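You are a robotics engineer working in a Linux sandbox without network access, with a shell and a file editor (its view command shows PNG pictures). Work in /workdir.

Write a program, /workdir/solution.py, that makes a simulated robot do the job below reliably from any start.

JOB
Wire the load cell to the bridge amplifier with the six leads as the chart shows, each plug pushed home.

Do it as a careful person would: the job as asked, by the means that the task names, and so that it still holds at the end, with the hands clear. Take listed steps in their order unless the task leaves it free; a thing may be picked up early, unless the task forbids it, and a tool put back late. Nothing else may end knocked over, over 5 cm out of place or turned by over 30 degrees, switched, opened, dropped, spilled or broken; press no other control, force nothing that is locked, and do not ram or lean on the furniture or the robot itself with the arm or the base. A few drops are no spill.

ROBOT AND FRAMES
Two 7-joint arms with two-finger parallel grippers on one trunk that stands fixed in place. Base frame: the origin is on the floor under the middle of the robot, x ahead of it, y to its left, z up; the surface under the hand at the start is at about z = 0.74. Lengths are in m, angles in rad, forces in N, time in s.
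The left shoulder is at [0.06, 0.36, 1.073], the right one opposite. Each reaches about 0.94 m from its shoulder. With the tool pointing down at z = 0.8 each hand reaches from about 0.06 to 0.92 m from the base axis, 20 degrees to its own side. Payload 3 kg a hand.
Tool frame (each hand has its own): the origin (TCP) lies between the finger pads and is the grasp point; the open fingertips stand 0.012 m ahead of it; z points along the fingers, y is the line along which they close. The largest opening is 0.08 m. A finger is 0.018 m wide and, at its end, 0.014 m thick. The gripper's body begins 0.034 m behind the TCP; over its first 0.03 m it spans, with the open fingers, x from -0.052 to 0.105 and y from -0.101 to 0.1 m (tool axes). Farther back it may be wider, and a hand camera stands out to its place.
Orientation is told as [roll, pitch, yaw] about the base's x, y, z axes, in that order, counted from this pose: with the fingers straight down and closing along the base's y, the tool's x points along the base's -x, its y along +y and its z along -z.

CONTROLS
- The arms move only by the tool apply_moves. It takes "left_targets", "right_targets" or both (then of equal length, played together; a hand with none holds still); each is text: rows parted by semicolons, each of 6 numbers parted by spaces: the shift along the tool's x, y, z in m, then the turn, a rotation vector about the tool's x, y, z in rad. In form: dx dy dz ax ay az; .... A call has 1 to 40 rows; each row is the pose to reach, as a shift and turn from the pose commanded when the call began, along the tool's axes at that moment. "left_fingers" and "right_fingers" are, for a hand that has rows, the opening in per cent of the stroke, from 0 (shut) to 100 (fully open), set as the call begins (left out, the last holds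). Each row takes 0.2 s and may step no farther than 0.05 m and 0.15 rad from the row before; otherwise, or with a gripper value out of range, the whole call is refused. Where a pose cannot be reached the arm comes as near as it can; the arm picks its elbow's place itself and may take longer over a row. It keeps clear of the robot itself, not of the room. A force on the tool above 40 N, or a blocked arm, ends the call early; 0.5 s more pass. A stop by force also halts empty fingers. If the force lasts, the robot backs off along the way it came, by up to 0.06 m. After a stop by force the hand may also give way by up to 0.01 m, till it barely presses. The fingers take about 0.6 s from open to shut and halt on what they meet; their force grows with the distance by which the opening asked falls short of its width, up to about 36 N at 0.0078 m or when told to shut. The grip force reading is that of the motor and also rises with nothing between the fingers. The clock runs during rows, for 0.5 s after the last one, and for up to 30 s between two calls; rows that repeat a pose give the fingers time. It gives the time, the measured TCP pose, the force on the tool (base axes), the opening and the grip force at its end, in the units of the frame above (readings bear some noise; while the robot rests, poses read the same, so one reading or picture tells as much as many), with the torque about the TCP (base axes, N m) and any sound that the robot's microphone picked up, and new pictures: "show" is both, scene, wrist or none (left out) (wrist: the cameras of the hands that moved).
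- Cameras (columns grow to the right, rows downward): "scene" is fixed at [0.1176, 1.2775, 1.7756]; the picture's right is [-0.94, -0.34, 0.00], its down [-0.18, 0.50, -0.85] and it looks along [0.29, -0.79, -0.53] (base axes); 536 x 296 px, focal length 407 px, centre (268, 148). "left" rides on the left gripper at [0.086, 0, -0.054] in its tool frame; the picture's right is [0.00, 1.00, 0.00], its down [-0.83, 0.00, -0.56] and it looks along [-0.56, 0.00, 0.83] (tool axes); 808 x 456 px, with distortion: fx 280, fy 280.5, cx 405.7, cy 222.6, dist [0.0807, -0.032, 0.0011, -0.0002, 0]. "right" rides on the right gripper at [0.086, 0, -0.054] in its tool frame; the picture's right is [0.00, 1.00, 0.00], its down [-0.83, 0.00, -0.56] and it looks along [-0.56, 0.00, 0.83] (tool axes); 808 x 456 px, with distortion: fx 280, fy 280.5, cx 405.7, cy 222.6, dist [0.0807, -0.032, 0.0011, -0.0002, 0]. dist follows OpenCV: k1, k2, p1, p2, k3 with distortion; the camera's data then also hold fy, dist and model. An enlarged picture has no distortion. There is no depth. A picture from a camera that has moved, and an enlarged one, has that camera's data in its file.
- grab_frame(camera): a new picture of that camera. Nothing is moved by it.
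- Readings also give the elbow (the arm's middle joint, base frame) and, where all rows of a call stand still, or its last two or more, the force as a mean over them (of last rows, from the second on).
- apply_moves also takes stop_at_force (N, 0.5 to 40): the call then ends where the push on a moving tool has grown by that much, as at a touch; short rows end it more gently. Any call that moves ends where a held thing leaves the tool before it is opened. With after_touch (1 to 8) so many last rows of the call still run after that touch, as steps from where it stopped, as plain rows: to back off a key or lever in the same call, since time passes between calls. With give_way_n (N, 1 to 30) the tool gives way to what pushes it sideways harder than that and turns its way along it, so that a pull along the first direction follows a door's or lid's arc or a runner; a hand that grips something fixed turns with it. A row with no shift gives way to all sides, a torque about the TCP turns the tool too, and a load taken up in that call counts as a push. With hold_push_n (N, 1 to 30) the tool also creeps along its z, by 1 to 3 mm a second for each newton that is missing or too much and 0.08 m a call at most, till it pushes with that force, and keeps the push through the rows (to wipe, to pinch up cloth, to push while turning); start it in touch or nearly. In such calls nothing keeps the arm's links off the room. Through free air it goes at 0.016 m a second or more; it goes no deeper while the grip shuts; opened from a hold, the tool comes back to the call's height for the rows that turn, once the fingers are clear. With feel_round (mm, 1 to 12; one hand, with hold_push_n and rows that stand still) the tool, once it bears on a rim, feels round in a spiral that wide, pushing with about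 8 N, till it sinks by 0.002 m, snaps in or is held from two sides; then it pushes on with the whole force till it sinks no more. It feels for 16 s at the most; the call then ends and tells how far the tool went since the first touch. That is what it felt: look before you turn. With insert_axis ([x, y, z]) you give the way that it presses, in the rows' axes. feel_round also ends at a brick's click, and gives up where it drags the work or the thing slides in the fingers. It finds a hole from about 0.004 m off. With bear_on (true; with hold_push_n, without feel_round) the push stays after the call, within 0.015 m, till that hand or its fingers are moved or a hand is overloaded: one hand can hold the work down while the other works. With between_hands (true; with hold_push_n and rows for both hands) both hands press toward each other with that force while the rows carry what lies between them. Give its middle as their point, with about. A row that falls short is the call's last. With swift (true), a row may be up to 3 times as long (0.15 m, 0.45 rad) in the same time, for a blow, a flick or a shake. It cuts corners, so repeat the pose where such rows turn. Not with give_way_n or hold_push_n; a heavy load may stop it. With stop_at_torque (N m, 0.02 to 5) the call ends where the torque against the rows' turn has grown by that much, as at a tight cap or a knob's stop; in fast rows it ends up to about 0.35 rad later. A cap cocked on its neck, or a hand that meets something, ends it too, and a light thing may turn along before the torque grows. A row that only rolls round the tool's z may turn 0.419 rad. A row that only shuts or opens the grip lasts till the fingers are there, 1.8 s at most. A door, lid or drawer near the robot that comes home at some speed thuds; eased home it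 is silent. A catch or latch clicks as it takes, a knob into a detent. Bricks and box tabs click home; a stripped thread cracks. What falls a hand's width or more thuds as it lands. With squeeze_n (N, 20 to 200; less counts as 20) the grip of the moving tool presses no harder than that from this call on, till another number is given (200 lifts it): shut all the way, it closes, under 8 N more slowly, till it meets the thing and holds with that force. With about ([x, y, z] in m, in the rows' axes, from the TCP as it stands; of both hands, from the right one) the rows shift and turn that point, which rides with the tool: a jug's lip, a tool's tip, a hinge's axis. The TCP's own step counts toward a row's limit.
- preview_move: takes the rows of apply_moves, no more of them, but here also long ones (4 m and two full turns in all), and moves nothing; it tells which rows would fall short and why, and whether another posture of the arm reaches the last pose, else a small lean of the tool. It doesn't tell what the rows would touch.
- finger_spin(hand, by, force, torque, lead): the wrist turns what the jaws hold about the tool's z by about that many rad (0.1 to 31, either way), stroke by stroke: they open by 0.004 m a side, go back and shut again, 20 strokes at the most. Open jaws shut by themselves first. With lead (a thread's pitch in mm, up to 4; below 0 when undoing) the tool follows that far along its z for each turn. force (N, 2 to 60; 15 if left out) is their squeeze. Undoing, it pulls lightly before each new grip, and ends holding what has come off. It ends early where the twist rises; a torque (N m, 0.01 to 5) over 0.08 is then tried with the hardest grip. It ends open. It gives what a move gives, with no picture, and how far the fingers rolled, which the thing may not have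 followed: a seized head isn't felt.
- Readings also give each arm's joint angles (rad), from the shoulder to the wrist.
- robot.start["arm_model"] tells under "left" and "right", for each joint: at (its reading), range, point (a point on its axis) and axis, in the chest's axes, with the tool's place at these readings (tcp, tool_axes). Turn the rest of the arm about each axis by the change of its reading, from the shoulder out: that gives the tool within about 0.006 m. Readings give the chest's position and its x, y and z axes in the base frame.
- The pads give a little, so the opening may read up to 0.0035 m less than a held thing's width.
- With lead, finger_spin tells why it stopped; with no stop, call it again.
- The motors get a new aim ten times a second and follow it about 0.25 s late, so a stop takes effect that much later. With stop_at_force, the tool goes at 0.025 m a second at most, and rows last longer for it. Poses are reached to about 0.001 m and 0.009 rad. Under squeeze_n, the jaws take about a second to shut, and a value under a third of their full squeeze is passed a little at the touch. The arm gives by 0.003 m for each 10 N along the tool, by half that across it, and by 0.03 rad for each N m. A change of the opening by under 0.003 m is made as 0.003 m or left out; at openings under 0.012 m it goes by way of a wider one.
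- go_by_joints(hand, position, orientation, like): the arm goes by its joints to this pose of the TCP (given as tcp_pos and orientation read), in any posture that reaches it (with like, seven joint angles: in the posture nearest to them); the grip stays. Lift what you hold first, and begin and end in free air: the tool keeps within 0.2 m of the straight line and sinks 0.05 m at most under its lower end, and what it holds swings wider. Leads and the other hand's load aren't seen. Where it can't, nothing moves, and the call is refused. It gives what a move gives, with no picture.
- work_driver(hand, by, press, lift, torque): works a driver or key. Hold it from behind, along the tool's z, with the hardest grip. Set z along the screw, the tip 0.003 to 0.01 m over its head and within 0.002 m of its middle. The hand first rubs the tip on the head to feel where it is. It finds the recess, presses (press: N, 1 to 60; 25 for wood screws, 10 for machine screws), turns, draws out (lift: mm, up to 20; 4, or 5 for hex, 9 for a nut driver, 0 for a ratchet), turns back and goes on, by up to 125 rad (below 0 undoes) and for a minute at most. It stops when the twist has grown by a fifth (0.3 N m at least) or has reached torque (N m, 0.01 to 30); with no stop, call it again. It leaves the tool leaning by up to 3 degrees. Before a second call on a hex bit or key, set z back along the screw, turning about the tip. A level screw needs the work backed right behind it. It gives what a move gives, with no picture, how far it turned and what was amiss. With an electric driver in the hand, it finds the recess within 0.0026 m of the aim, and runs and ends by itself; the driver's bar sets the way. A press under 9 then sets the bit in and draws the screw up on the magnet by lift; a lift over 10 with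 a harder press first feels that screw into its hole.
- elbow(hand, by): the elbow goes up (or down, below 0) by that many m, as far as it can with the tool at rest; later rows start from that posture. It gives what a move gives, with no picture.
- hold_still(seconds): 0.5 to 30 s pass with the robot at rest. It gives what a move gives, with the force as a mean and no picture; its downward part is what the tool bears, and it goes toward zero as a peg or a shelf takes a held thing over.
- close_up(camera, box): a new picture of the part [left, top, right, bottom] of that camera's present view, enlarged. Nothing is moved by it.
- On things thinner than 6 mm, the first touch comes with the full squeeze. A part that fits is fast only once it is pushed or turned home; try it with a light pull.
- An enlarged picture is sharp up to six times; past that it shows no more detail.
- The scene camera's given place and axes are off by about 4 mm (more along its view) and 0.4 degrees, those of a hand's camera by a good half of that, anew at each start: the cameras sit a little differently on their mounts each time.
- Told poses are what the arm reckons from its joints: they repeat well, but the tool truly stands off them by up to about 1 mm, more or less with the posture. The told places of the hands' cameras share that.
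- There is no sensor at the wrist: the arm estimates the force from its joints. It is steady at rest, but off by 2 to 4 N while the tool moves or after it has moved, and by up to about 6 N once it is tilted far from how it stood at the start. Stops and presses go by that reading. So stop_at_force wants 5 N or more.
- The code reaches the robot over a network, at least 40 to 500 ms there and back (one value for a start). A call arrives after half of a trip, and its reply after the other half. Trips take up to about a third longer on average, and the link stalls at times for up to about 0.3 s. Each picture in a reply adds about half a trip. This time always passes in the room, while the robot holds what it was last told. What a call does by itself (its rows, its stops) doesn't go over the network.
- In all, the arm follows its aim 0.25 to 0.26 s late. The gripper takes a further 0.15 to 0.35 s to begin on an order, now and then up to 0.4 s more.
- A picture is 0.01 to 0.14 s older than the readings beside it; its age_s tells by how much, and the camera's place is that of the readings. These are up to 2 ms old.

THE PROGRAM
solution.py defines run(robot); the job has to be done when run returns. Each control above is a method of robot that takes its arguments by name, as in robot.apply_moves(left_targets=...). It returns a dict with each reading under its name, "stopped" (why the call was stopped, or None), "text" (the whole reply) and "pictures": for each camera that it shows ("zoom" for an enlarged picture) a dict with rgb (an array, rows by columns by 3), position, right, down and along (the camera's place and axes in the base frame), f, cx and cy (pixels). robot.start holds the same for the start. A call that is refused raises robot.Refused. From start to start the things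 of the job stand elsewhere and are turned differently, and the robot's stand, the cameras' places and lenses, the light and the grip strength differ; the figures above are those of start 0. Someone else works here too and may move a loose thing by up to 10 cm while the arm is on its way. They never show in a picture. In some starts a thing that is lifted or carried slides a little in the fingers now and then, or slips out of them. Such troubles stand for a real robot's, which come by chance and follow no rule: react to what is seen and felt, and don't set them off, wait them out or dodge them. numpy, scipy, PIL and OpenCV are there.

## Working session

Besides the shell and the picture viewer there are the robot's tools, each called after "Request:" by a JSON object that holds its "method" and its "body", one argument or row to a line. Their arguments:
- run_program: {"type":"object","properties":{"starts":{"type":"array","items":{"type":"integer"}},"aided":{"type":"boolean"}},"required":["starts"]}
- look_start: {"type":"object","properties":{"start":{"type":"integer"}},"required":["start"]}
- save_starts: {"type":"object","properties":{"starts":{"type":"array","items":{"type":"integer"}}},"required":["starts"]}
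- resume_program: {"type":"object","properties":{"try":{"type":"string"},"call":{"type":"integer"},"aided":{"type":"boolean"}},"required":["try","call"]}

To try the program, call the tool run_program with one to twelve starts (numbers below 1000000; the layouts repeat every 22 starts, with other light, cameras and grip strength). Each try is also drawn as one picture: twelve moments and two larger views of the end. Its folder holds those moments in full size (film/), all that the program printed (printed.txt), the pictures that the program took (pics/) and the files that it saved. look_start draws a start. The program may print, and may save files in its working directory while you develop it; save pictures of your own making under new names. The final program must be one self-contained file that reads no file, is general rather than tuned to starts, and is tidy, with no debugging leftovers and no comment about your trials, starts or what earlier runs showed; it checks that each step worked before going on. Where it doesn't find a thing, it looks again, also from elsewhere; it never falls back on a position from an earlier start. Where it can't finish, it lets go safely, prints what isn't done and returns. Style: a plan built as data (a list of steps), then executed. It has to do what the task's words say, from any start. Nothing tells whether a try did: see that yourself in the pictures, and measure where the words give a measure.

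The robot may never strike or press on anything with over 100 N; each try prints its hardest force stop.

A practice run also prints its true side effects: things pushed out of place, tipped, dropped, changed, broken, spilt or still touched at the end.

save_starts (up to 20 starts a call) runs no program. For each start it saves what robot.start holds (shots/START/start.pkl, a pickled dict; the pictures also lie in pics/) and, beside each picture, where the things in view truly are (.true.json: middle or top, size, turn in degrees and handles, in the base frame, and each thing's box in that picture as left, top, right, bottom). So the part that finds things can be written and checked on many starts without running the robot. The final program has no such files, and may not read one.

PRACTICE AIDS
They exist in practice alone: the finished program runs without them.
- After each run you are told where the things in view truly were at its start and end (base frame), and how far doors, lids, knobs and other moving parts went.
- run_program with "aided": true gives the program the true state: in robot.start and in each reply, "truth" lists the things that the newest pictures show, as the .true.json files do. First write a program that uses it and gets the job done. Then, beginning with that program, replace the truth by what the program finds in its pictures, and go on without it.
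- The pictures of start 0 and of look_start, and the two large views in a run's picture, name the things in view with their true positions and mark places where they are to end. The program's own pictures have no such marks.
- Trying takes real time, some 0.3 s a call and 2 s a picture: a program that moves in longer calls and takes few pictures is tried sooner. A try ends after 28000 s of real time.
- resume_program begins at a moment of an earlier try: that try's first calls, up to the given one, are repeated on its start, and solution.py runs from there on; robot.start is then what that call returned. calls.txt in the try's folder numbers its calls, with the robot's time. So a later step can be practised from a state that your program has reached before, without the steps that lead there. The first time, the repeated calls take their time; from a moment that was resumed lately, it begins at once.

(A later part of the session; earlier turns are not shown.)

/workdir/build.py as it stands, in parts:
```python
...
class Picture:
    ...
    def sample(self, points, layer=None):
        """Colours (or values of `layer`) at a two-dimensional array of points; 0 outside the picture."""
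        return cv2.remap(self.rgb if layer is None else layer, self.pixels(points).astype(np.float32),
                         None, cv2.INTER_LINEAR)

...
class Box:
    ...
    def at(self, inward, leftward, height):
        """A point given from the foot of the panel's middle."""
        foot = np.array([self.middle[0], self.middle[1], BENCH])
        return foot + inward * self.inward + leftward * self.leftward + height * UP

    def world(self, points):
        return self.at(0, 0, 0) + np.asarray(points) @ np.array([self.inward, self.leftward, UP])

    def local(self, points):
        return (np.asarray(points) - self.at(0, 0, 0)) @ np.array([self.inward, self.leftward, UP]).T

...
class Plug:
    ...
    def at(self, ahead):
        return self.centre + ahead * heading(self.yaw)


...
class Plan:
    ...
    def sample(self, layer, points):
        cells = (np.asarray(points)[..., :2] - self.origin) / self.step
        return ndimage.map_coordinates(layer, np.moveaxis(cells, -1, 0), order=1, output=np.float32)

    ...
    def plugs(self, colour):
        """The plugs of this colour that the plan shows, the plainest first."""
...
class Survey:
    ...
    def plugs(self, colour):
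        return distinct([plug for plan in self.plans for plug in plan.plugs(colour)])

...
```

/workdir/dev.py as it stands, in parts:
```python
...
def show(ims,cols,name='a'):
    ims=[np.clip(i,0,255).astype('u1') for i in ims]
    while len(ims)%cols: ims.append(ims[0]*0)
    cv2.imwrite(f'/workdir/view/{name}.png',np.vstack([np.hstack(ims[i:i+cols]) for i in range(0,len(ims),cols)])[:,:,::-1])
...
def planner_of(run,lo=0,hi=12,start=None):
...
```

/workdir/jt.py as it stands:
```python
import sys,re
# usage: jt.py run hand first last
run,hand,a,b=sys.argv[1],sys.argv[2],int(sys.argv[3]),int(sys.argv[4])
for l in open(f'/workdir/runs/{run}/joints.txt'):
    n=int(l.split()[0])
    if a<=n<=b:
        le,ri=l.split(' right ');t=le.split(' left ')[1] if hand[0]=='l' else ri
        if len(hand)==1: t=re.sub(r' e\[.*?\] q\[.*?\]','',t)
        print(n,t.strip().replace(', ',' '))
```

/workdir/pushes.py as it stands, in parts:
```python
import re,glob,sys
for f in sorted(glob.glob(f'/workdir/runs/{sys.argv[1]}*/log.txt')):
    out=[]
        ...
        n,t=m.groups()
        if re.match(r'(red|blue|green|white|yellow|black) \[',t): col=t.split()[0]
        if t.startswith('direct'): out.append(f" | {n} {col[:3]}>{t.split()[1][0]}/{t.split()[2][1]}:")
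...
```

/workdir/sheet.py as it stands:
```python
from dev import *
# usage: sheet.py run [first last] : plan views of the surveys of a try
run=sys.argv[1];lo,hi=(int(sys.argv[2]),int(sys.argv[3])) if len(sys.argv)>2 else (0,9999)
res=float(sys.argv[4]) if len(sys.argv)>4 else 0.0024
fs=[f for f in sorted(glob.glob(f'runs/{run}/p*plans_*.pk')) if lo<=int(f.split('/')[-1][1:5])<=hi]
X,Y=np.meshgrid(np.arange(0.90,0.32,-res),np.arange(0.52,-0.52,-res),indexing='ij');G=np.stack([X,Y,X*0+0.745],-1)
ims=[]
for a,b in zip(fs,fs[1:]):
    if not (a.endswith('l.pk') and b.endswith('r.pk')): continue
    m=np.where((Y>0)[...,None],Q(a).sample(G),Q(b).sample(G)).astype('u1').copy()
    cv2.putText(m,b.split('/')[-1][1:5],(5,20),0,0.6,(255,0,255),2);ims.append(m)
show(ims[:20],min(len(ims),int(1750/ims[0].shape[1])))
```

```bash
cd /workdir && grep -E "draw out|drawn" runs/04[78]_start*/log.txt runs/05[14]_start*/log.txt runs/06[04]_start*/log.txt | sed -E 's/draw out \[<([a-z]+).*\] (<left[^>]*>).*(\[[^]]*\] [12])$/\1 \2 \3/; s/runs\///; s/\/log.txt//; s/drawn (True|False) \[[^]]*\]/\1/' | awk '{split($1,a,"start"); split(a[2],b,":"); print b[1]%22, $0}' | sort -n -s -k1,1 | cut -c1-150
```

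```text
0 047_start0:[15 13s] draw out [<red 0.670,0.259 122d s0.68>, <red 0.708,0.284 121d s0.67>] <left 0.670,0.259 -58d/0 cost 1.00 tail 0.00 back> [ 0.368
0 047_start0:[25 52s] True [ 0.6 -1.4 -0.7] [-12.4   0.   -6. ]
0 048_start0:[15 13s] draw out [<red 0.670,0.258 122d s0.68>, <red 0.708,0.284 121d s0.65>] <left 0.670,0.258 -58d/0 cost 1.00 tail 0.00 back> [ 0.368
0 048_start0:[26 56s] True [ 0.9 -1.1  0.3] [-11.7  -0.3  -6.3]
0 054_start110:[15 15s] red <left 0.667,0.261 -52d/0 cost 1.00 tail 0.00 back> [0.0588 0.051  0.006 ] 2
0 054_start110:[30 59s] True [-0.4 -0.3 -1.1] [-10.7   0.   -5. ]
0 060_start132:[15 17s] red <left 0.669,0.259 -58d/0 cost 1.00 tail 0.00 back> [0.0485 0.0437 0.006 ] 2
0 060_start132:[30 72s] True [ 0.1 -2.4  1. ] [-15.1  -3.5  -2.9]
0 064_start154:[15 13s] red <left 0.668,0.255 -52d/0 cost 1.62 tail 0.00 back> [0.0688 0.0512 0.006 ] 2
0 064_start154:[30 47s] False [-2.8  1.6  0.7] [11.5  7.9 -1.4]
0 064_start154:[58 96s] red <left 0.683,0.221 -68d/10 cost 2.08 tail 0.04 back> [0.0688 0.0414 0.006 ] 2
0 064_start154:[73 132s] False [-2.8  2.8  1.4] [-11.3  -2.3  -0.5]
0 064_start154:[103 185s] red <left 0.637,0.280 -44d/0 cost 1.31 tail 0.00 back> [0.0587 0.0648 0.006 ] 2
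0 064_start154:[118 234s] True [-1.2  1.   1.2] [-13.3   3.    0. ]
1 051_start23:[18 14s] red <left 0.733,0.330 -105d/10 cost 1.75 tail 0.05 back> [0.0467 0.0788 0.006 ] 1
1 051_start23:[29 56s] True [-0.4 -1.   0.1] [-14.8  -8.2   1.9]
3 047_start3:[15 14s] draw out [<red 0.748,0.253 107d s0.66>, <red 0.791,0.270 106d s0.65>] <left 0.748,0.253 -73d/0 cost 1.00 tail 0.00 back> [ 0.416
3 047_start3:[25 55s] True [ 1.4 -1.2  1.8] [10.   2.2 -1.7]
3 047_start3:[45 83s] draw out [<green 0.686,-0.019 108d s0.73>, <green 0.642,-0.031 107d s0.71>] <left 0.642,-0.031 -73d/0 cost 1.00 tail 0.00 back> 
3 047_start3:[55 124s] True [ 0.8 -1.1  1.3] [-9.5 -2.8  2. ]
3 048_start3:[15 14s] draw out [<red 0.748,0.253 107d s0.66>, <red 0.791,0.270 106d s0.65>] <left 0.748,0.253 -73d/0 cost 1.00 tail 0.00 back> [ 0.407
3 048_start3:[24 29s] draw out [<red 0.748,0.253 108d s0.66>, <red 0.791,0.270 107d s0.64>] <left 0.748,0.253 -72d/0 cost 2.50 tail 0.00 back> [ 0.407
3 048_start3:[33 44s] draw out [<red 0.748,0.253 107d s0.66>, <red 0.791,0.270 107d s0.65>] <left 0.791,0.270 -93d/0 cost 2.06 tail 0.00 back> [ 0.364
3 048_start3:[44 85s] False [4.8 0.6 0.6] [-0.1 -1.4  0.9]
3 048_start3:[48 102s] False [ 3.1 -0.9  0.6] [ 0.3 -1.2  1.7]
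3 048_start3:[75 150s] draw out [<red 0.520,0.149 93d s0.74>, <red 0.735,0.265 73d s0.68>] <left 0.520,0.149 -87d/0 cost 1.00 tail 0.00 back> [ 0.3606
3 048_start3:[86 179s] False [ 5.8  0.8 -0.1] [-8.3 -6.5  2.2]
3 048_start3:[93 210s] True [1.6 0.3 0.1] [11.3  6.6  1.1]
3 051_start25:[15 18s] red <left 0.748,0.255 -73d/0 cost 1.20 tail 0.00 back> [0.0912 0.0206 0.006 ] 2
3 051_start25:[26 64s] True [ 0.8 -0.6 -0.6] [9.4 6.1 2.3]
3 051_start25:[47 100s] green <left 0.640,-0.028 -73d/25 cost 1.27 tail 0.00 back> [-0.0153  0.0278  0.006 ] 1
3 051_start25:[58 147s] True [ 0.6  0.4 -0.1] [-10.3   1.5   3. ]
3 054_start113:[15 16s] red <left 0.745,0.255 -73d/0 cost 1.47 tail 0.00 back> [0.089  0.0209 0.006 ] 2
3 054_start113:[30 64s] True [ 0.3 -0.5 -0.3] [ 9.5  3.  -1.2]
3 054_start113:[51 98s] green <left 0.649,-0.072 -42d/10 cost 2.02 tail 0.04 back> [-0.0275  0.0224  0.006 ] 1
3 054_start113:[66 145s] True [ 1.2 -0.2  1.2] [-7.8 -1.4  0.6]
3 060_start135:[15 15s] red <left 0.748,0.255 -73d/0 cost 1.61 tail 0.00 back> [0.0921 0.0201 0.006 ] 2
3 060_start135:[30 68s] True [ 0.3 -0.7  0.5] [11.5  6.4 -2.4]
3 060_start135:[53 112s] green <left 0.639,-0.033 -72d/25 cost 1.00 tail 0.00 back> [-0.0159  0.023   0.006 ] 1
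3 060_start135:[68 166s] True [ 1.4 -0.7  0.2] [-8.5  1.7 -0.6]
5 047_start5:[15 15s] draw out [<red 0.795,0.346 100d s0.65>, <red 0.842,0.351 99d s0.64>] <left 0.794,0.270 -96d/10 cost 2.28 tail 0.08 back> [ 0.435
5 047_start5:[24 38s] False [-1.6 -0.5  2.3] [ 1.5 -1.8 -1.6]
5 047_start5:[49 77s] draw out [<red 0.787,0.347 99d s0.67>, <red 0.839,0.351 98d s0.64>] <left 0.786,0.255 -102d/10 cost 2.34 tail 0.09 back> [ 0.433
5 047_start5:[59 121s] True [ 0.9 -1.2  0.9] [-10.5  -5.2  -2.5]
5 047_start5:[88 165s] draw out [<green 0.696,0.018 117d s0.73>, <green 0.739,0.037 118d s0.70>] <left 0.696,0.018 -63d/25 cost 1.00 tail 0.00 back> [
5 047_start5:[98 207s] True [-2.7 -2.2  0.8] [-7.6 -0.8  0.3]
5 048_start5:[15 15s] draw out [<red 0.794,0.346 97d s0.64>, <red 0.841,0.351 99d s0.63>] <left 0.792,0.263 -95d/10 cost 2.31 tail 0.08 back> [ 0.5048
5 048_start5:[26 57s] True [-0.2 -0.4  0.8] [-11.3  -6.3  -2. ]
5 048_start5:[52 95s] draw out [<green 0.697,0.017 114d s0.77>, <green 0.739,0.035 113d s0.76>] <left 0.697,0.017 -46d/25 cost 1.70 tail 0.00 back> [ 
5 048_start5:[63 139s] True [-2.2 -0.2  0.4] [-8.5  0.6  1.7]
5 051_start27:[15 14s] red <left 0.792,0.263 -96d/10 cost 2.30 tail 0.08 back> [0.0495 0.1004 0.006 ] 1
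5 051_start27:[26 55s] True [ 0.5 -0.4 -1.1] [-12.   -3.3   0.6]
5 051_start27:[53 94s] green <left 0.698,0.015 -43d/25 cost 1.70 tail 0.00 back> [0.0064 0.07   0.006 ] 1
5 051_start27:[64 136s] True [-0.5  0.3 -1.3] [-7.5  1.1  4.6]
5 060_start137:[15 16s] red <left 0.794,0.263 -98d/10 cost 2.34 tail 0.08 back> [0.0481 0.1027 0.006 ] 1
5 060_start137:[31 72s] True [ 0.5 -0.6  0.2] [-10.4   5.2  -3.9]
5 060_start137:[54 122s] green <left 0.696,0.017 -47d/25 cost 1.70 tail 0.00 back> [-0.0045  0.065   0.006 ] 1
5 060_start137:[69 176s] True [-0.8 -0.9  1.4] [-9.6 -0.5  0.6]
5 064_start159:[15 17s] red <left 0.792,0.255 -95d/10 cost 2.35 tail 0.09 back> [0.0456 0.1021 0.006 ] 1
5 064_start159:[31 76s] True [0.7 0.9 1.6] [-14.3   9.5  10.4]
5 064_start159:[54 130s] green <left 0.694,0.017 -43d/25 cost 1.70 tail 0.00 back> [-0.0021  0.0641  0.006 ] 1
5 064_start159:[69 185s] True [ 2.   0.  -1.3] [-10.8   3.9   1.7]
7 047_start7:[15 16s] draw out [<red 0.650,0.385 130d s0.71>, <red 0.687,0.413 131d s0.70>] <left 0.650,0.385 -50d/0 cost 1.00 tail 0.00 back> [ 0.360
7 047_start7:[25 57s] True [0.1 0.7 2.3] [-12.5  -0.8  -4.2]
7 051_start29:[15 18s] red <left 0.648,0.387 -50d/0 cost 1.00 tail 0.00 back> [0.0345 0.1418 0.006 ] 1
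7 051_start29:[26 64s] True [ 1.3  1.6 -0.8] [-11.5  -3.2  -0.9]
9 047_start9:[15 12s] draw out [<green 0.640,-0.023 107d s0.68>, <green 0.684,-0.010 107d s0.67>] <left 0.640,-0.023 -73d/0 cost 1.00 tail 0.00 back> 
9 047_start9:[25 51s] True [-0.3  0.8 -0.7] [-6.2 -1.4  1.7]
9 048_start9:[15 13s] draw out [<green 0.640,-0.022 108d s0.69>, <green 0.684,-0.010 107d s0.68>] <left 0.640,-0.022 -72d/0 cost 1.00 tail 0.00 back> 
9 048_start9:[26 54s] True [-0.2 -0.7  0.4] [-6.9 -0.6  2.8]
9 054_start119:[15 14s] green <left 0.638,-0.023 -73d/25 cost 1.00 tail 0.00 back> [ 0.0018 -0.0056  0.006 ] 1
9 054_start119:[30 59s] True [ 1.  -0.8  0.9] [-11.1   0.5   2.5]
9 060_start141:[15 14s] green <left 0.639,-0.022 -71d/25 cost 1.00 tail 0.00 back> [ 0.0114 -0.0043  0.006 ] 1
9 060_start141:[30 66s] True [1.5 1.6 2.4] [-9.6 -2.4  2.4]
11 047_start11:[15 15s] draw out [<red 0.784,0.274 91d s0.67>, <red 0.830,0.274 93d s0.62>] <left 0.777,0.233 -93d/10 cost 2.50 tail 0.04 back> [ 0.45
11 047_start11:[25 58s] True [ 0.9 -2.1  1.6] [-10.7  -1.7  -2. ]
11 051_start33:[15 12s] red <left 0.779,0.271 -87d/0 cost 1.45 tail 0.00 back> [0.0163 0.0241 0.006 ] 1
11 051_start33:[26 54s] True [-0.7  0.   0.1] [-12.8  -6.   -1.7]
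11 060_start143:[15 14s] red <left 0.780,0.272 -87d/0 cost 1.35 tail 0.00 back> [0.012  0.0233 0.006 ] 1
11 060_start143:[30 65s] True [ 0.  -1.3  0.7] [-10.8   2.8  -1.9]
12 054_start122:[15 20s] red <left 0.719,0.340 -72d/0 cost 1.00 tail 0.00 back> [ 0.0769 -0.0022  0.006 ] 1
12 054_start122:[29 51s] False [ 1.4  0.2 -0.6] [-11.6  -7.8   6.7]
12 054_start122:[55 98s] red <left 0.708,0.344 -68d/0 cost 2.50 tail 0.00 back> [0.0766 0.0018 0.006 ] 1
12 054_start122:[69 130s] False [ 0.5 -0.3  0.8] [-12.8  -6.4   5.7]
12 054_start122:[95 178s] red <left 0.697,0.352 -65d/0 cost 1.00 tail 0.00 back> [0.0747 0.0078 0.006 ] 1
12 054_start122:[108 207s] False [0.2 0.6 0.2] [-11.   -6.4   5.2]
12 054_start122:[137 262s] PRINT there is no room to draw out the red lead
13 047_start13:[15 15s] draw out [<red 0.719,0.316 117d s0.68>, <red 0.759,0.338 117d s0.67>] <left 0.719,0.316 -63d/0 cost 1.00 tail 0.00 back> [ 0.3
13 047_start13:[25 56s] True [ 1.1  1.4 -1.2] [ 9.8  2.2 -0.6]
13 048_start13:[15 15s] draw out [<red 0.719,0.316 117d s0.66>, <red 0.759,0.338 117d s0.65>] <left 0.719,0.316 -63d/0 cost 1.00 tail 0.00 back> [ 0.3
13 048_start13:[26 58s] True [ 2.8 -0.4  0.2] [11.8  1.4  0.3]
13 054_start123:[15 15s] red <left 0.717,0.316 -63d/0 cost 1.00 tail 0.00 back> [0.0679 0.1084 0.006 ] 2
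13 054_start123:[30 59s] True [ 1.9  0.5 -1. ] [11.2  0.3 -3.2]
15 048_start15:[15 14s] draw out [<red 0.622,0.384 100d s0.65>, <red 0.668,0.391 101d s0.64>] <left 0.622,0.384 -80d/0 cost 1.00 tail 0.00 back> [ 0.3
15 048_start15:[26 58s] True [ 1.  -0.1  1.6] [-13.2  -5.   -2.6]
15 048_start15:[46 86s] draw out [<green 0.616,-0.005 116d s0.68>, <green 0.658,0.015 116d s0.66>] <left 0.616,-0.005 -44d/25 cost 1.70 tail 0.00 back
15 048_start15:[57 131s] True [ 1.9 -0.8  1.6] [-9.   0.1  0.9]
15 054_start125:[15 15s] red <left 0.624,0.384 -80d/0 cost 1.00 tail 0.00 back> [-0.0223  0.0995  0.006 ] 2
15 054_start125:[30 59s] True [ 0.2  1.5 -0.3] [-11.5  -3.4  -2.8]
15 054_start125:[51 90s] green <left 0.618,-0.005 -45d/25 cost 1.70 tail 0.00 back> [-0.0327 -0.0149  0.006 ] 1
15 054_start125:[66 134s] True [-1.2  0.  -1.1] [-7.9  2.1  0.8]
15 060_start147:[15 12s] red <left 0.621,0.383 -79d/0 cost 1.00 tail 0.00 back> [-0.0229  0.0993  0.006 ] 2
15 060_start147:[30 55s] False [ 0.5 -0.5 -1.6] [-10.4  -0.7   2.4]
15 060_start147:[58 103s] red <left 0.552,0.304 -80d/0 cost 1.00 tail 0.00 back> [-0.0602  0.0611  0.006 ] 2
15 060_start147:[73 149s] True [ 3.   0.5 -0.6] [12.9  3.2 -0.1]
15 060_start147:[100 204s] green <left 0.615,-0.004 -45d/25 cost 1.70 tail 0.00 back> [-0.0329 -0.0113  0.006 ] 1
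15 060_start147:[115 255s] True [ 1.3 -0.2  1. ] [-7.  -2.4  1.6]
16 051_start38:[18 15s] red <left 0.739,0.323 -100d/10 cost 2.01 tail 0.10 back> [0.0238 0.1201 0.006 ] 1
16 051_start38:[29 57s] True [ 0.9 -0.6 -0.9] [-17.4  -8.2  -1.6]
17 051_start39:[15 17s] green <left 0.638,-0.034 -62d/0 cost 1.00 tail 0.00 back> [-0.009  -0.0541  0.006 ] 1
17 051_start39:[33 55s] green <left 0.673,-0.068 -3d/10 cost 1.90 tail 0.05 back> [-0.0091 -0.0563  0.006 ] 1
17 051_start39:[51 94s] green <left 0.688,-0.069 -9d/10 cost 2.40 tail 0.06 back> [ 0.0007 -0.0502  0.006 ] 1
17 051_start39:[69 131s] green <left 0.641,-0.035 -62d/25 cost 2.66 tail 0.00 back> [-0.0104 -0.0561  0.006 ] 1
17 051_start39:[80 178s] True [-2.  -1.8  0. ] [-9.   0.3  2.5]
17 054_start127:[15 15s] green <left 0.637,-0.029 -61d/25 cost 1.00 tail 0.00 back> [-0.0063 -0.0456  0.006 ] 1
17 054_start127:[30 60s] True [-1.3 -0.4  0.5] [-9.1  4.1  0.8]
19 047_start19:[15 14s] draw out [<red 0.759,0.258 84d s0.65>, <red 0.805,0.252 85d s0.63>] <left 0.759,0.258 -116d/0 cost 1.70 tail 0.00 back> [ 0.42
19 047_start19:[25 54s] True [-0.9 -0.9 -0.6] [-11.4  -1.2  -3.6]
19 051_start41:[15 13s] red <left 0.749,0.218 -101d/10 cost 1.71 tail 0.04 back> [0.022  0.0677 0.006 ] 2
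19 051_start41:[26 56s] True [ 1.  -1.8 -2.1] [-11.3  -2.1  -0.8]
19 060_start151:[15 15s] red <left 0.754,0.258 -114d/0 cost 1.70 tail 0.00 back> [0.0266 0.0681 0.006 ] 2
19 060_start151:[30 68s] True [-1.6 -3.1 -0.5] [-10.3   1.2   3.6]
20 047_start20:[15 17s] draw out [<red 0.669,0.181 123d s0.64>, <red 0.707,0.207 122d s0.63>] <left 0.669,0.181 -57d/0 cost 1.00 tail 0.00 back> [ 0.3
20 047_start20:[25 60s] True [1.8 0.4 0.1] [-10.7  -0.6   0.2]
20 054_start130:[15 19s] red <left 0.669,0.182 -51d/0 cost 1.00 tail 0.00 back> [ 0.0038 -0.016   0.006 ] 1
20 054_start130:[30 68s] True [ 0.6 -0.2  0.2] [-14.8  -5.1   0.3]
20 060_start152:[15 13s] red <left 0.669,0.182 -57d/0 cost 1.00 tail 0.00 back> [-0.0129 -0.0277  0.006 ] 1
20 060_start152:[30 64s] True [0.  0.5 0.7] [-9.2 -1.4 -0.9]
21 048_start21:[15 12s] draw out [<red 0.742,0.212 97d s0.66>, <red 0.788,0.220 97d s0.63>] <left 0.742,0.212 -83d/0 cost 1.00 tail 0.00 back> [ 0.369
21 048_start21:[26 54s] True [-0.5  1.4 -1.2] [ 8.4  4.2 -2.8]
21 054_start131:[15 13s] red <left 0.743,0.214 -83d/0 cost 1.11 tail 0.00 back> [0.0657 0.0228 0.006 ] 2
21 054_start131:[30 56s] True [-0.7 -1.5  0. ] [11.   2.8 -1. ]
21 060_start153:[15 12s] red <left 0.742,0.214 -83d/0 cost 1.00 tail 0.00 back> [0.0697 0.0219 0.006 ] 2
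21 060_start153:[30 62s] True [-1.4 -0.8 -1.7] [10.1  1.7 -2.4]
```

```bash
cd /workdir && cat > /tmp/p3.py <<'E'
from dev import *
def mosaic(run,lo,hi):
    pl,ps=planner_of(run,lo,hi)
    sv=pl.survey;box=pl.boxes['cell']
    X,Y=np.meshgrid(np.arange(0.16,-0.2,-0.0007),np.arange(0.36,-0.02,-0.0007),indexing='ij')
    G=box.world(np.stack([X,Y,X*0+0.002],-1))
    ps=[p for p in ps if p.hand=='left']
    p=max(ps,key=lambda p:p.position[1]);im=p.sample(G).copy()
    im=(255*(im/255)**0.7).copy()
    def px(x,y): return int((0.36-y)/0.0007),int((0.16-x)/0.0007)
    cv2.rectangle(im,px(0,0.118),px(0.1,-0.118),(255,0,255),1)
    for x in (0.015,0.085): cv2.circle(im,px(x,0.103),9,(0,255,0),1)
    for q in sv.plugs('red')[:2]:
        a,b=box.local(q.centre),box.local(q.at(-0.19))
        cv2.line(im,px(*a[:2]),px(*b[:2]),(0,255,255),1)
    cv2.putText(im,f'{run} {lo}',(5,20),0,0.6,(255,0,255),2)
    return im
show([mosaic('064_start154',0,12),mosaic('064_start154',42,51),mosaic('064_start154',85,96),mosaic('060_start135',0,12),mosaic('060_start153',0,12),mosaic('064_start167',0,12)],3)
E
python /tmp/p3.py
```

```text
(no output)
```

View /workdir/view/a.png

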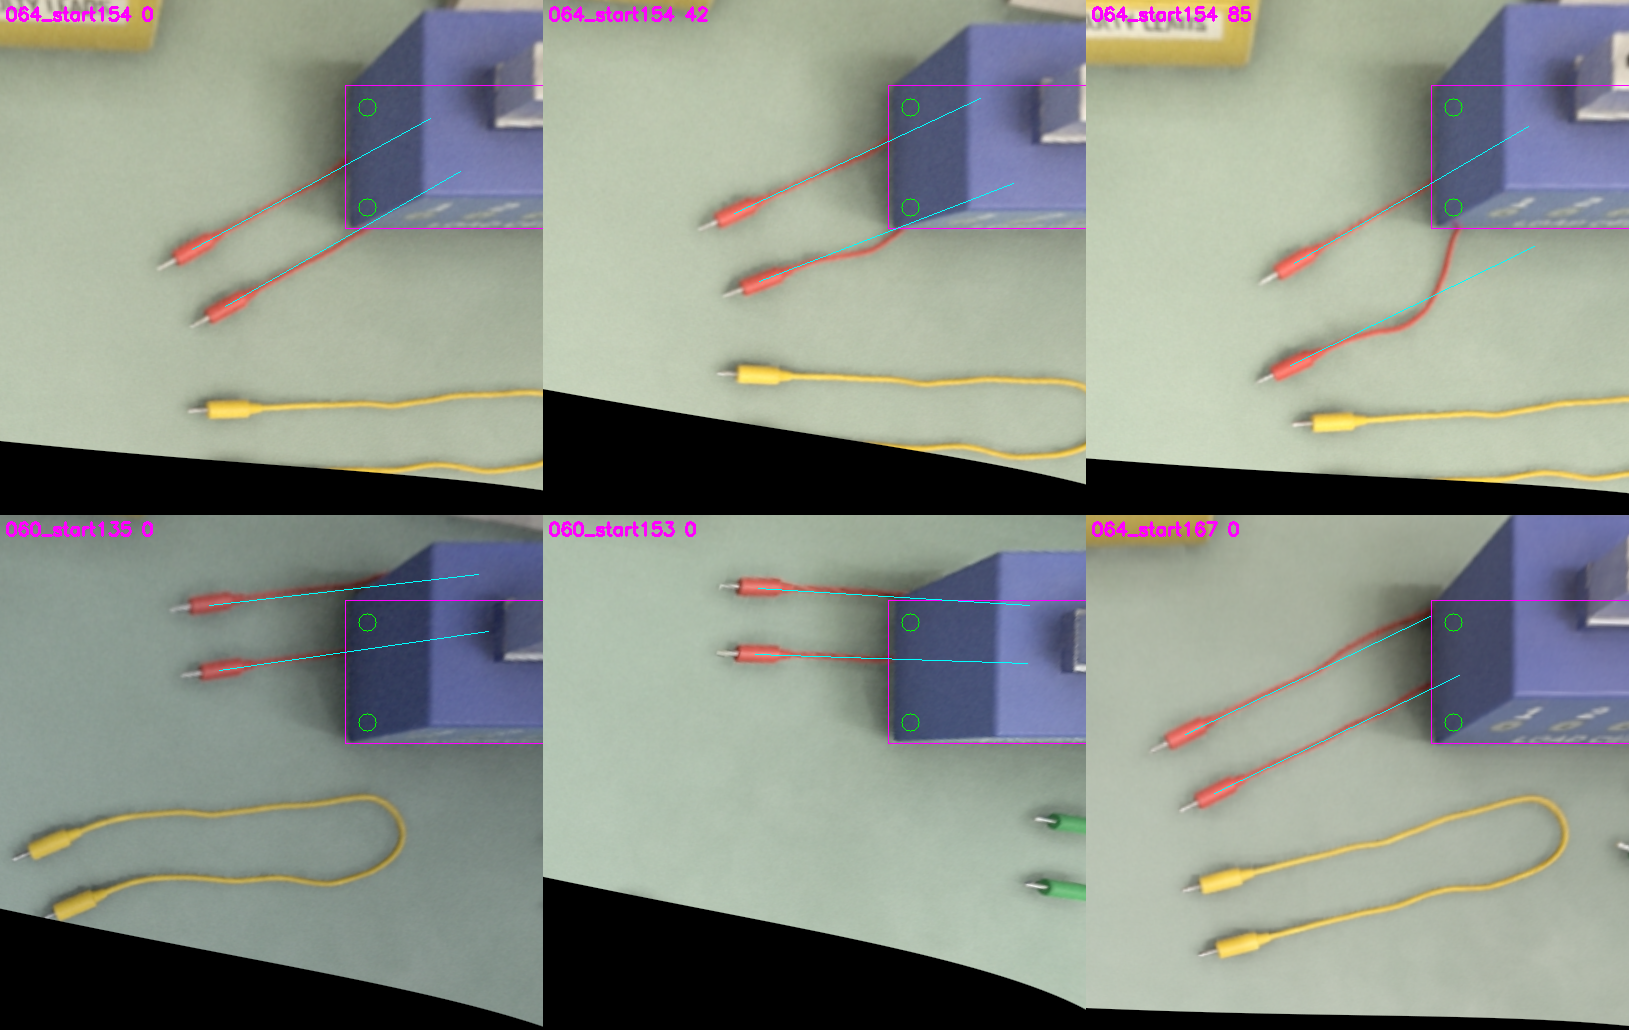

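```bash
cd /workdir; python sheet.py 064_start171 380 540 0.0018 && ls runs/064_start171/film | head -20; ls runs/063_start171 | head
```

```text
00_0s.png
01_49s.png
02_112s.png
03_160s.png
04_225s.png
05_315s.png
06_442s.png
07_620s.png
08_862s.png
09_1009s.png
10_1184s.png
11_1342s.png
```

View /workdir/view/a.png

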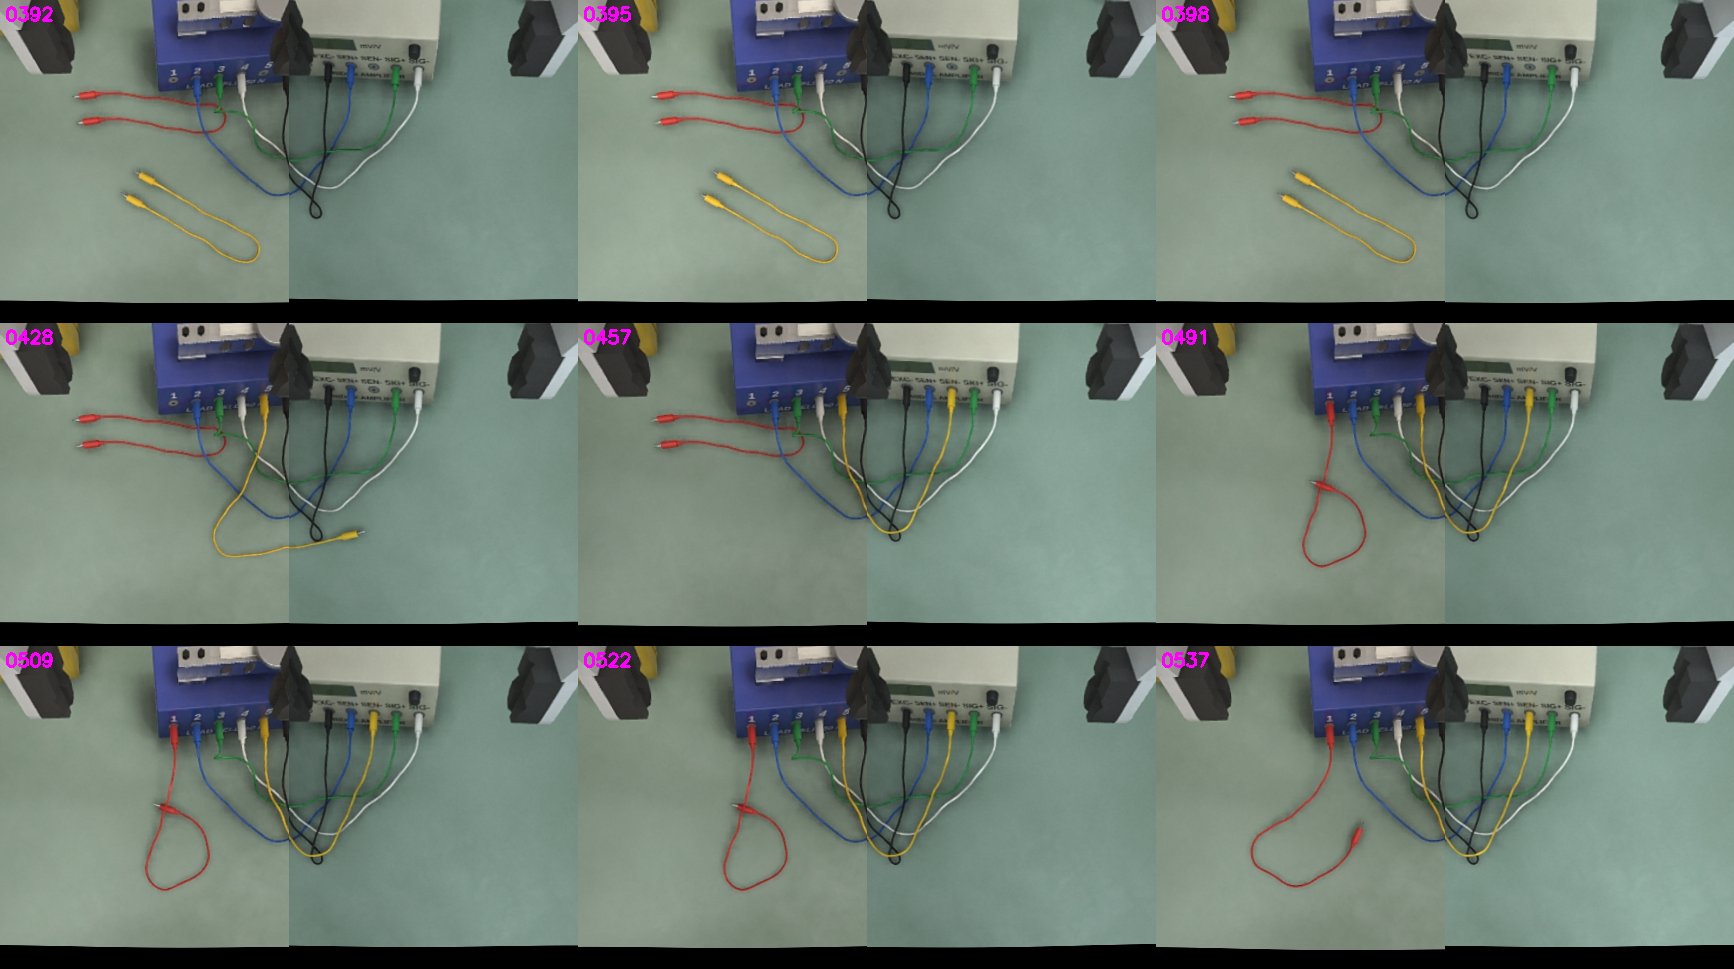

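```bash
cd /workdir && ls runs/064_start171 | grep -v pk; cat runs/064_start171/printed.txt | tail -20; python jt.py 064_start171 r 252 270; python jt.py 064_start171 l 492 502; sed -n '252,270p' runs/064_start171/calls.txt | cut -c1-200; grep -E "^\[2(5|6)[0-9] " runs/064_start171/log.txt | cut -c1-200; python sheet.py 064_start171 240 280 0.0015
```

```text
calls.txt
film
film.png
joints.txt
log.txt
pics
printed.txt
solution.py
[573] All twelve plugs are home.
12 seated 12 0 ['267:the green lead is not where it was seen', '501:the red lead did not come up freely', '515:the fingers did not close on the red lead alone']
253 [0.6155 -0.0097 0.8792] [0.0 -0.173 2.616] f[0.4 -0.2 1.8] w0.0164
255 [0.6213 -0.0284 0.7716] [0.0 -0.173 2.615] f[0.6 -2.3 1.9] w0.0164
256 [0.6221 -0.0283 0.7547] [0.0 -0.178 2.616] f[-0.3 -0.9 0.0] w0.0164
257 [0.622 -0.0282 0.7548] [0.0 -0.178 2.616] f[-0.3 -0.8 -0.1] w0.002
258 [0.5574 -0.0187 0.8796] [-0.002 -0.178 1.017] f[0.9 -0.7 1.6] w0.002
259 [0.5497 -0.0312 0.7686] [0.0 -0.169 1.012] f[0.6 -2.7 1.9] w0.002
260 [0.5497 -0.031 0.7646] [0.0 -0.169 1.011] f[0.3 -1.3 4.2] w0.002
261 [0.5496 -0.0312 0.7653] [0.002 -0.168 1.012] f[1.1 -2.3 5.4] w0.0197
262 [0.5493 -0.0314 0.804] [0.0 -0.169 1.01] f[-0.1 -1.2 1.6] w0.0199
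263 [0.5922 -0.2204 1.0688] [0.007 0.348 0.003] f[0.1 -2.5 0.2] w0.0799
266 [0.8741 -0.3755 0.8789] [-0.004 -0.173 -0.021] f[-0.7 -2.4 1.6] w0.0279
268 [0.52 -0.469 1.1003] [0.0 0.002 -0.007] f[0.7 -1.0 3.0] w0.0279
269 [0.6207 -0.1699 0.917] [0.004 -0.433 0.002] f[-1.2 -1.1 0.3] w0.0799
492 [0.5816 0.2267 0.8786] [-0.005 -0.172 -0.339] f[1.4 0.5 -1.4] w0.016
494 [0.5676 0.2325 0.7722] [0.003 -0.173 -0.34] f[0.8 0.5 -0.7] w0.016
495 [0.5674 0.232 0.7544] [0.001 -0.178 -0.335] f[0.2 0.5 0.0] w0.016
496 [0.5674 0.232 0.7545] [0.001 -0.178 -0.335] f[0.3 0.5 0.1] w0.002
497 [0.5696 0.2322 0.8364] [0.002 -0.18 -0.333] f[4.7 -0.6 -5.0] w0.002
498 [0.565 0.2317 0.7664] [0.002 -0.18 -0.335] f[1.1 -0.7 -2.0] w0.002
499 [0.565 0.232 0.7558] [0.002 -0.178 -0.335] f[1.3 1.1 0.7] w0.002
500 [0.5649 0.232 0.7558] [0.002 -0.178 -0.335] f[0.5 1.3 0.4] w0.02
501 [0.5651 0.2319 0.7963] [0.002 -0.178 -0.333] f[0.7 0.4 -2.5] w0.02
502 [0.5215 0.4714 1.0998] [-0.005 0.005 -0.007] f[1.1 -0.2 -2.2] w0.02
252 581.6 s grab_frame
253 588.9 s apply_moves
254 589.2 s close_up
255 591.6 s apply_moves
256 594.0 s apply_moves
257 595.4 s apply_moves
258 603.8 s apply_moves
259 606.0 s apply_moves
260 607.9 s apply_moves
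261 609.3 s apply_moves
262 610.7 s apply_moves
263 614.0 s apply_moves
264 614.3 s grab_frame
265 615.0 s grab_frame
266 619.8 s apply_moves
267 620.0 s close_up
268 623.6 s apply_moves
269 627.5 s apply_moves
270 627.8 s grab_frame
[252 581s] green [<green 0.616,0.021 41d s0.70>]
[252 581s] landing <green 0.584,0.024 58d s0.02>
[252 581s] relocate <right 0.627,-0.018 150d/10 cost 4.32 tail 0.06 >
[260 608s]    ! stopped in row 5 (right hand): the force on the tool changed by as much as was asked; the commanded pose now lies on the row's line, as far along as the tool got []
[265 614s] green [<green 0.798,-0.329 147d s0.75>]
[265 614s] landing <green 0.620,-0.024 0d s0.00>
[265 614s] relocate <right 0.860,-0.375 -1d/10 cost 19.50 tail 0.08 back>
[267 620s] PRINT the green lead is not where it was seen
[268 624s]    ! None ['heard: thud']
```

View /workdir/view/a.png

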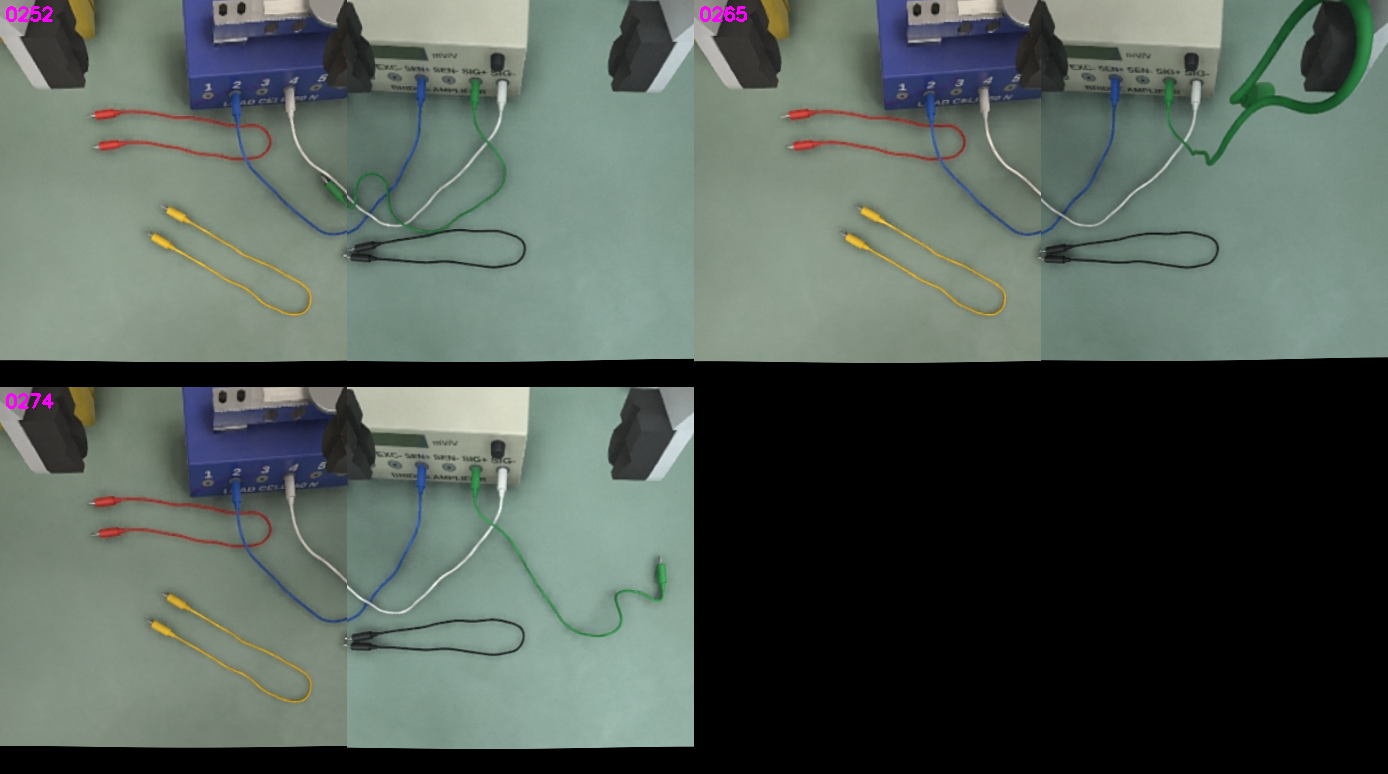

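```bash
cd /workdir; grep -E "^\[4(5|6|7|8|9)[0-9] " runs/064_start171/log.txt | cut -c1-200 | grep -v push; echo; grep -h -o -E "PRINT .*" runs/05[14]_start*/log.txt runs/06[04]_start*/log.txt | sed -E 's/(red|blue|green|white|yellow|black)/X/g' | sort | uniq -c | sort -rn; grep -H "heard" runs/05[14]_start*/log.txt runs/06[04]_start*/log.txt | cut -c1-150; grep -H -E "relocate .* tail 0\.(0[1-9]|[1-9])" runs/05[14]_start*/log.txt runs/06[04]_start*/log.txt | grep -v start167 | cut -c6-120
```

```text
[457 1060s] red [<red 0.728,0.362 100d s0.72>, <red 0.682,0.356 101d s0.70>]
[457 1060s] direct cell <left 0.684,0.347 81d/30 cost 1.00 tail 0.00 > 
[462 1073s] landing <red 0.548,0.192 -58d s0.06>
[471 1116s] lie [2.7 0.  1.  0.9] 0.7732
[491 1155s] red [<red 0.606,0.219 67d s0.64>]
[491 1155s] landing <red 0.560,0.180 -58d s0.06>
[491 1155s] relocate <left 0.568,0.233 -19d/10 cost 4.21 tail 0.04 >
[497 1171s]    ! stopped in row 3 (left hand): the force on the tool changed by as much as was asked; the commanded pose now lies on the row's line, as far along as the tool got []

     36 PRINT All twelve plugs are home.
     19 PRINT the X lead did not come up freely
     11 PRINT the fingers did not close on the X lead alone
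      9 PRINT the X lead is not where it was seen
      6 PRINT the X lead still runs under the cell
      4 PRINT the amplifier is still in the way
      3 PRINT the right arm fell short
      1 PRINT there is no room to draw out the X lead
      1 PRINT the X plug did not go home
      1 PRINT a move was stopped: stopped in row 10 (right hand): the held thing left the tool; the commanded pose is now the measuX one
runs/051_start27/log.txt:[36 80s]    ! None ['heard: thud']
runs/054_start131/log.txt:[430 946s]    ! None ['heard: thud']
runs/060_start149/log.txt:[456 1126s]    ! None ['heard: thud']
runs/060_start153/log.txt:[527 1163s]    ! None ['heard: thud']
runs/064_start171/log.txt:[268 624s]    ! None ['heard: thud']
051_start23/log.txt:[383 792s] relocate <left 0.473,0.087 -65d/10 cost 1.71 tail 0.04 >
051_start25/log.txt:[340 846s] relocate <left 0.586,0.165 -112d/10 cost 1.76 tail 0.05 back>
051_start26/log.txt:[119 256s] relocate <left 0.598,0.030 -44d/10 cost 1.72 tail 0.04 >
051_start26/log.txt:[395 864s] relocate <left 0.613,0.150 -112d/10 cost 4.21 tail 0.04 back>
051_start27/log.txt:[138 296s] relocate <left 0.496,-0.077 -52d/10 cost 1.70 tail 0.04 >
051_start30/log.txt:[86 161s] relocate <left 0.522,0.024 -169d/10 cost 3.81 tail 0.06 back>
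051_start33/log.txt:[220 449s] relocate <left 0.539,-0.009 -55d/10 cost 1.76 tail 0.05 >
051_start36/log.txt:[18 19s] relocate <left 0.718,0.038 -40d/10 cost 2.88 tail 0.11 back>
051_start38/log.txt:[349 721s] relocate <left 0.565,0.314 -55d/10 cost 1.84 tail 0.07 back>
051_start38/log.txt:[395 837s] relocate <right 0.493,-0.105 89d/10 cost 1.73 tail 0.05 >
051_start38/log.txt:[439 916s] relocate <right 0.451,-0.165 58d/10 cost 1.71 tail 0.04 >
051_start38/log.txt:[465 970s] relocate <right 0.469,-0.180 80d/10 cost 1.70 tail 0.04 >
051_start38/log.txt:[478 996s] relocate <right 0.458,-0.188 77d/10 cost 1.77 tail 0.05 >
051_start41/log.txt:[50 89s] relocate <right 0.641,-0.172 41d/10 cost 2.30 tail 0.10 >
051_start41/log.txt:[320 701s] relocate <left 0.488,-0.061 -69d/10 cost 1.72 tail 0.04 >
054_start113/log.txt:[377 894s] relocate <right 0.568,0.165 80d/10 cost 1.72 tail 0.04 >
054_start119/log.txt:[87 175s] relocate <right 0.619,-0.330 85d/10 cost 1.82 tail 0.06 >
054_start120/log.txt:[47 92s] relocate <right 0.644,-0.006 63d/10 cost 2.21 tail 0.08 >
054_start120/log.txt:[455 981s] relocate <left 0.478,0.111 -57d/10 cost 4.22 tail 0.04 >
054_start123/log.txt:[323 707s] relocate <left 0.515,-0.025 -69d/10 cost 1.74 tail 0.05 >
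054_start127/log.txt:[158 340s] relocate <right 0.620,-0.124 122d/10 cost 1.90 tail 0.08 back>
054_start131/log.txt:[92 183s] relocate <right 0.669,-0.427 91d/10 cost 2.09 tail 0.12 >
054_start131/log.txt:[283 625s] relocate <left 0.549,-0.120 -98d/10 cost 6.20 tail 0.05 back>
054_start131/log.txt:[532 1153s] relocate <left 0.508,-0.046 -36d/10 cost 1.73 tail 0.05 >
060_start137/log.txt:[179 426s] relocate <right 0.608,-0.180 76d/10 cost 4.44 tail 0.09 >
060_start141/log.txt:[71 166s] relocate <right 0.619,-0.352 89d/10 cost 1.93 tail 0.09 >
060_start142/log.txt:[38 64s] relocate <right 0.755,-0.387 -57d/10 cost 2.34 tail 0.17 back>
060_start142/log.txt:[54 106s] relocate <right 0.643,0.009 65d/10 cost 2.14 tail 0.07 >
060_start147/log.txt:[542 1210s] relocate <left 0.493,0.125 -24d/10 cost 4.23 tail 0.05 >
060_start149/log.txt:[15 17s] relocate <right 0.611,-0.172 97d/10 cost 1.78 tail 0.06 >
060_start149/log.txt:[178 424s] relocate <right 0.590,-0.268 27d/10 cost 2.57 tail 0.13 >
060_start149/log.txt:[445 1095s] relocate <left 0.568,0.176 40d/10 cost 1.70 tail 0.04 >
060_start151/log.txt:[56 118s] relocate <right 0.638,-0.165 40d/10 cost 2.26 tail 0.09 >
060_start151/log.txt:[328 776s] relocate <left 0.488,-0.074 -72d/10 cost 1.72 tail 0.04 >
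060_start151/log.txt:[453 1064s] relocate <right 0.510,-0.203 94d/10 cost 1.72 tail 0.04 >
060_start152/log.txt:[159 331s] relocate <left 0.605,0.012 -64d/10 cost 1.73 tail 0.05 >
060_start152/log.txt:[405 873s] relocate <left 0.710,0.051 10d/10 cost 3.33 tail 0.09 back>
060_start152/log.txt:[423 907s] relocate <left 0.725,0.051 -4d/10 cost 2.95 tail 0.10 back>
060_start152/log.txt:[459 978s] relocate <right 0.721,0.000 16d/10 cost 8.90 tail 0.08 back>
060_start152/log.txt:[476 1010s] relocate <left 0.725,0.057 0d/10 cost 3.55 tail 0.11 back>
060_start152/log.txt:[489 1032s] relocate <left 0.710,0.058 -1d/10 cost 3.90 tail 0.10 back>
060_start153/log.txt:[77 169s] relocate <right 0.626,-0.427 91d/10 cost 2.09 tail 0.12 >
060_start153/log.txt:[305 688s] relocate <right 0.605,-0.188 -13d/10 cost 3.53 tail 0.06 >
060_start153/log.txt:[322 727s] relocate <right 0.627,-0.194 -10d/10 cost 4.04 tail 0.04 >
060_start153/log.txt:[335 748s] relocate <left 0.569,-0.157 -92d/10 cost 2.17 tail 0.13 >
060_start153/log.txt:[348 779s] relocate <left 0.557,-0.007 -90d/10 cost 4.37 tail 0.07 >
060_start153/log.txt:[357 795s] relocate <right 0.598,-0.016 19d/10 cost 4.47 tail 0.09 back>
060_start153/log.txt:[697 1520s] relocate <left 0.586,-0.090 -90d/10 cost 4.37 tail 0.07 >
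064_start159/log.txt:[241 553s] relocate <right 0.645,-0.142 56d/10 cost 8.76 tail 0.06 >
064_start171/log.txt:[252 581s] relocate <right 0.627,-0.018 150d/10 cost 4.32 tail 0.06 >
064_start171/log.txt:[265 614s] relocate <right 0.860,-0.375 -1d/10 cost 19.50 tail 0.08 back>
064_start171/log.txt:[313 708s] relocate <right 0.509,-0.082 88d/10 cost 4.31 tail 0.06 >
064_start171/log.txt:[491 1155s] relocate <left 0.568,0.233 -19d/10 cost 4.21 tail 0.04 >
064_start171/log.txt:[509 1191s] relocate <left 0.650,0.213 -15d/10 cost 4.22 tail 0.04 back>
064_start171/log.txt:[522 1216s] relocate <left 0.590,0.180 -124d/10 cost 4.24 tail 0.05 back>
```

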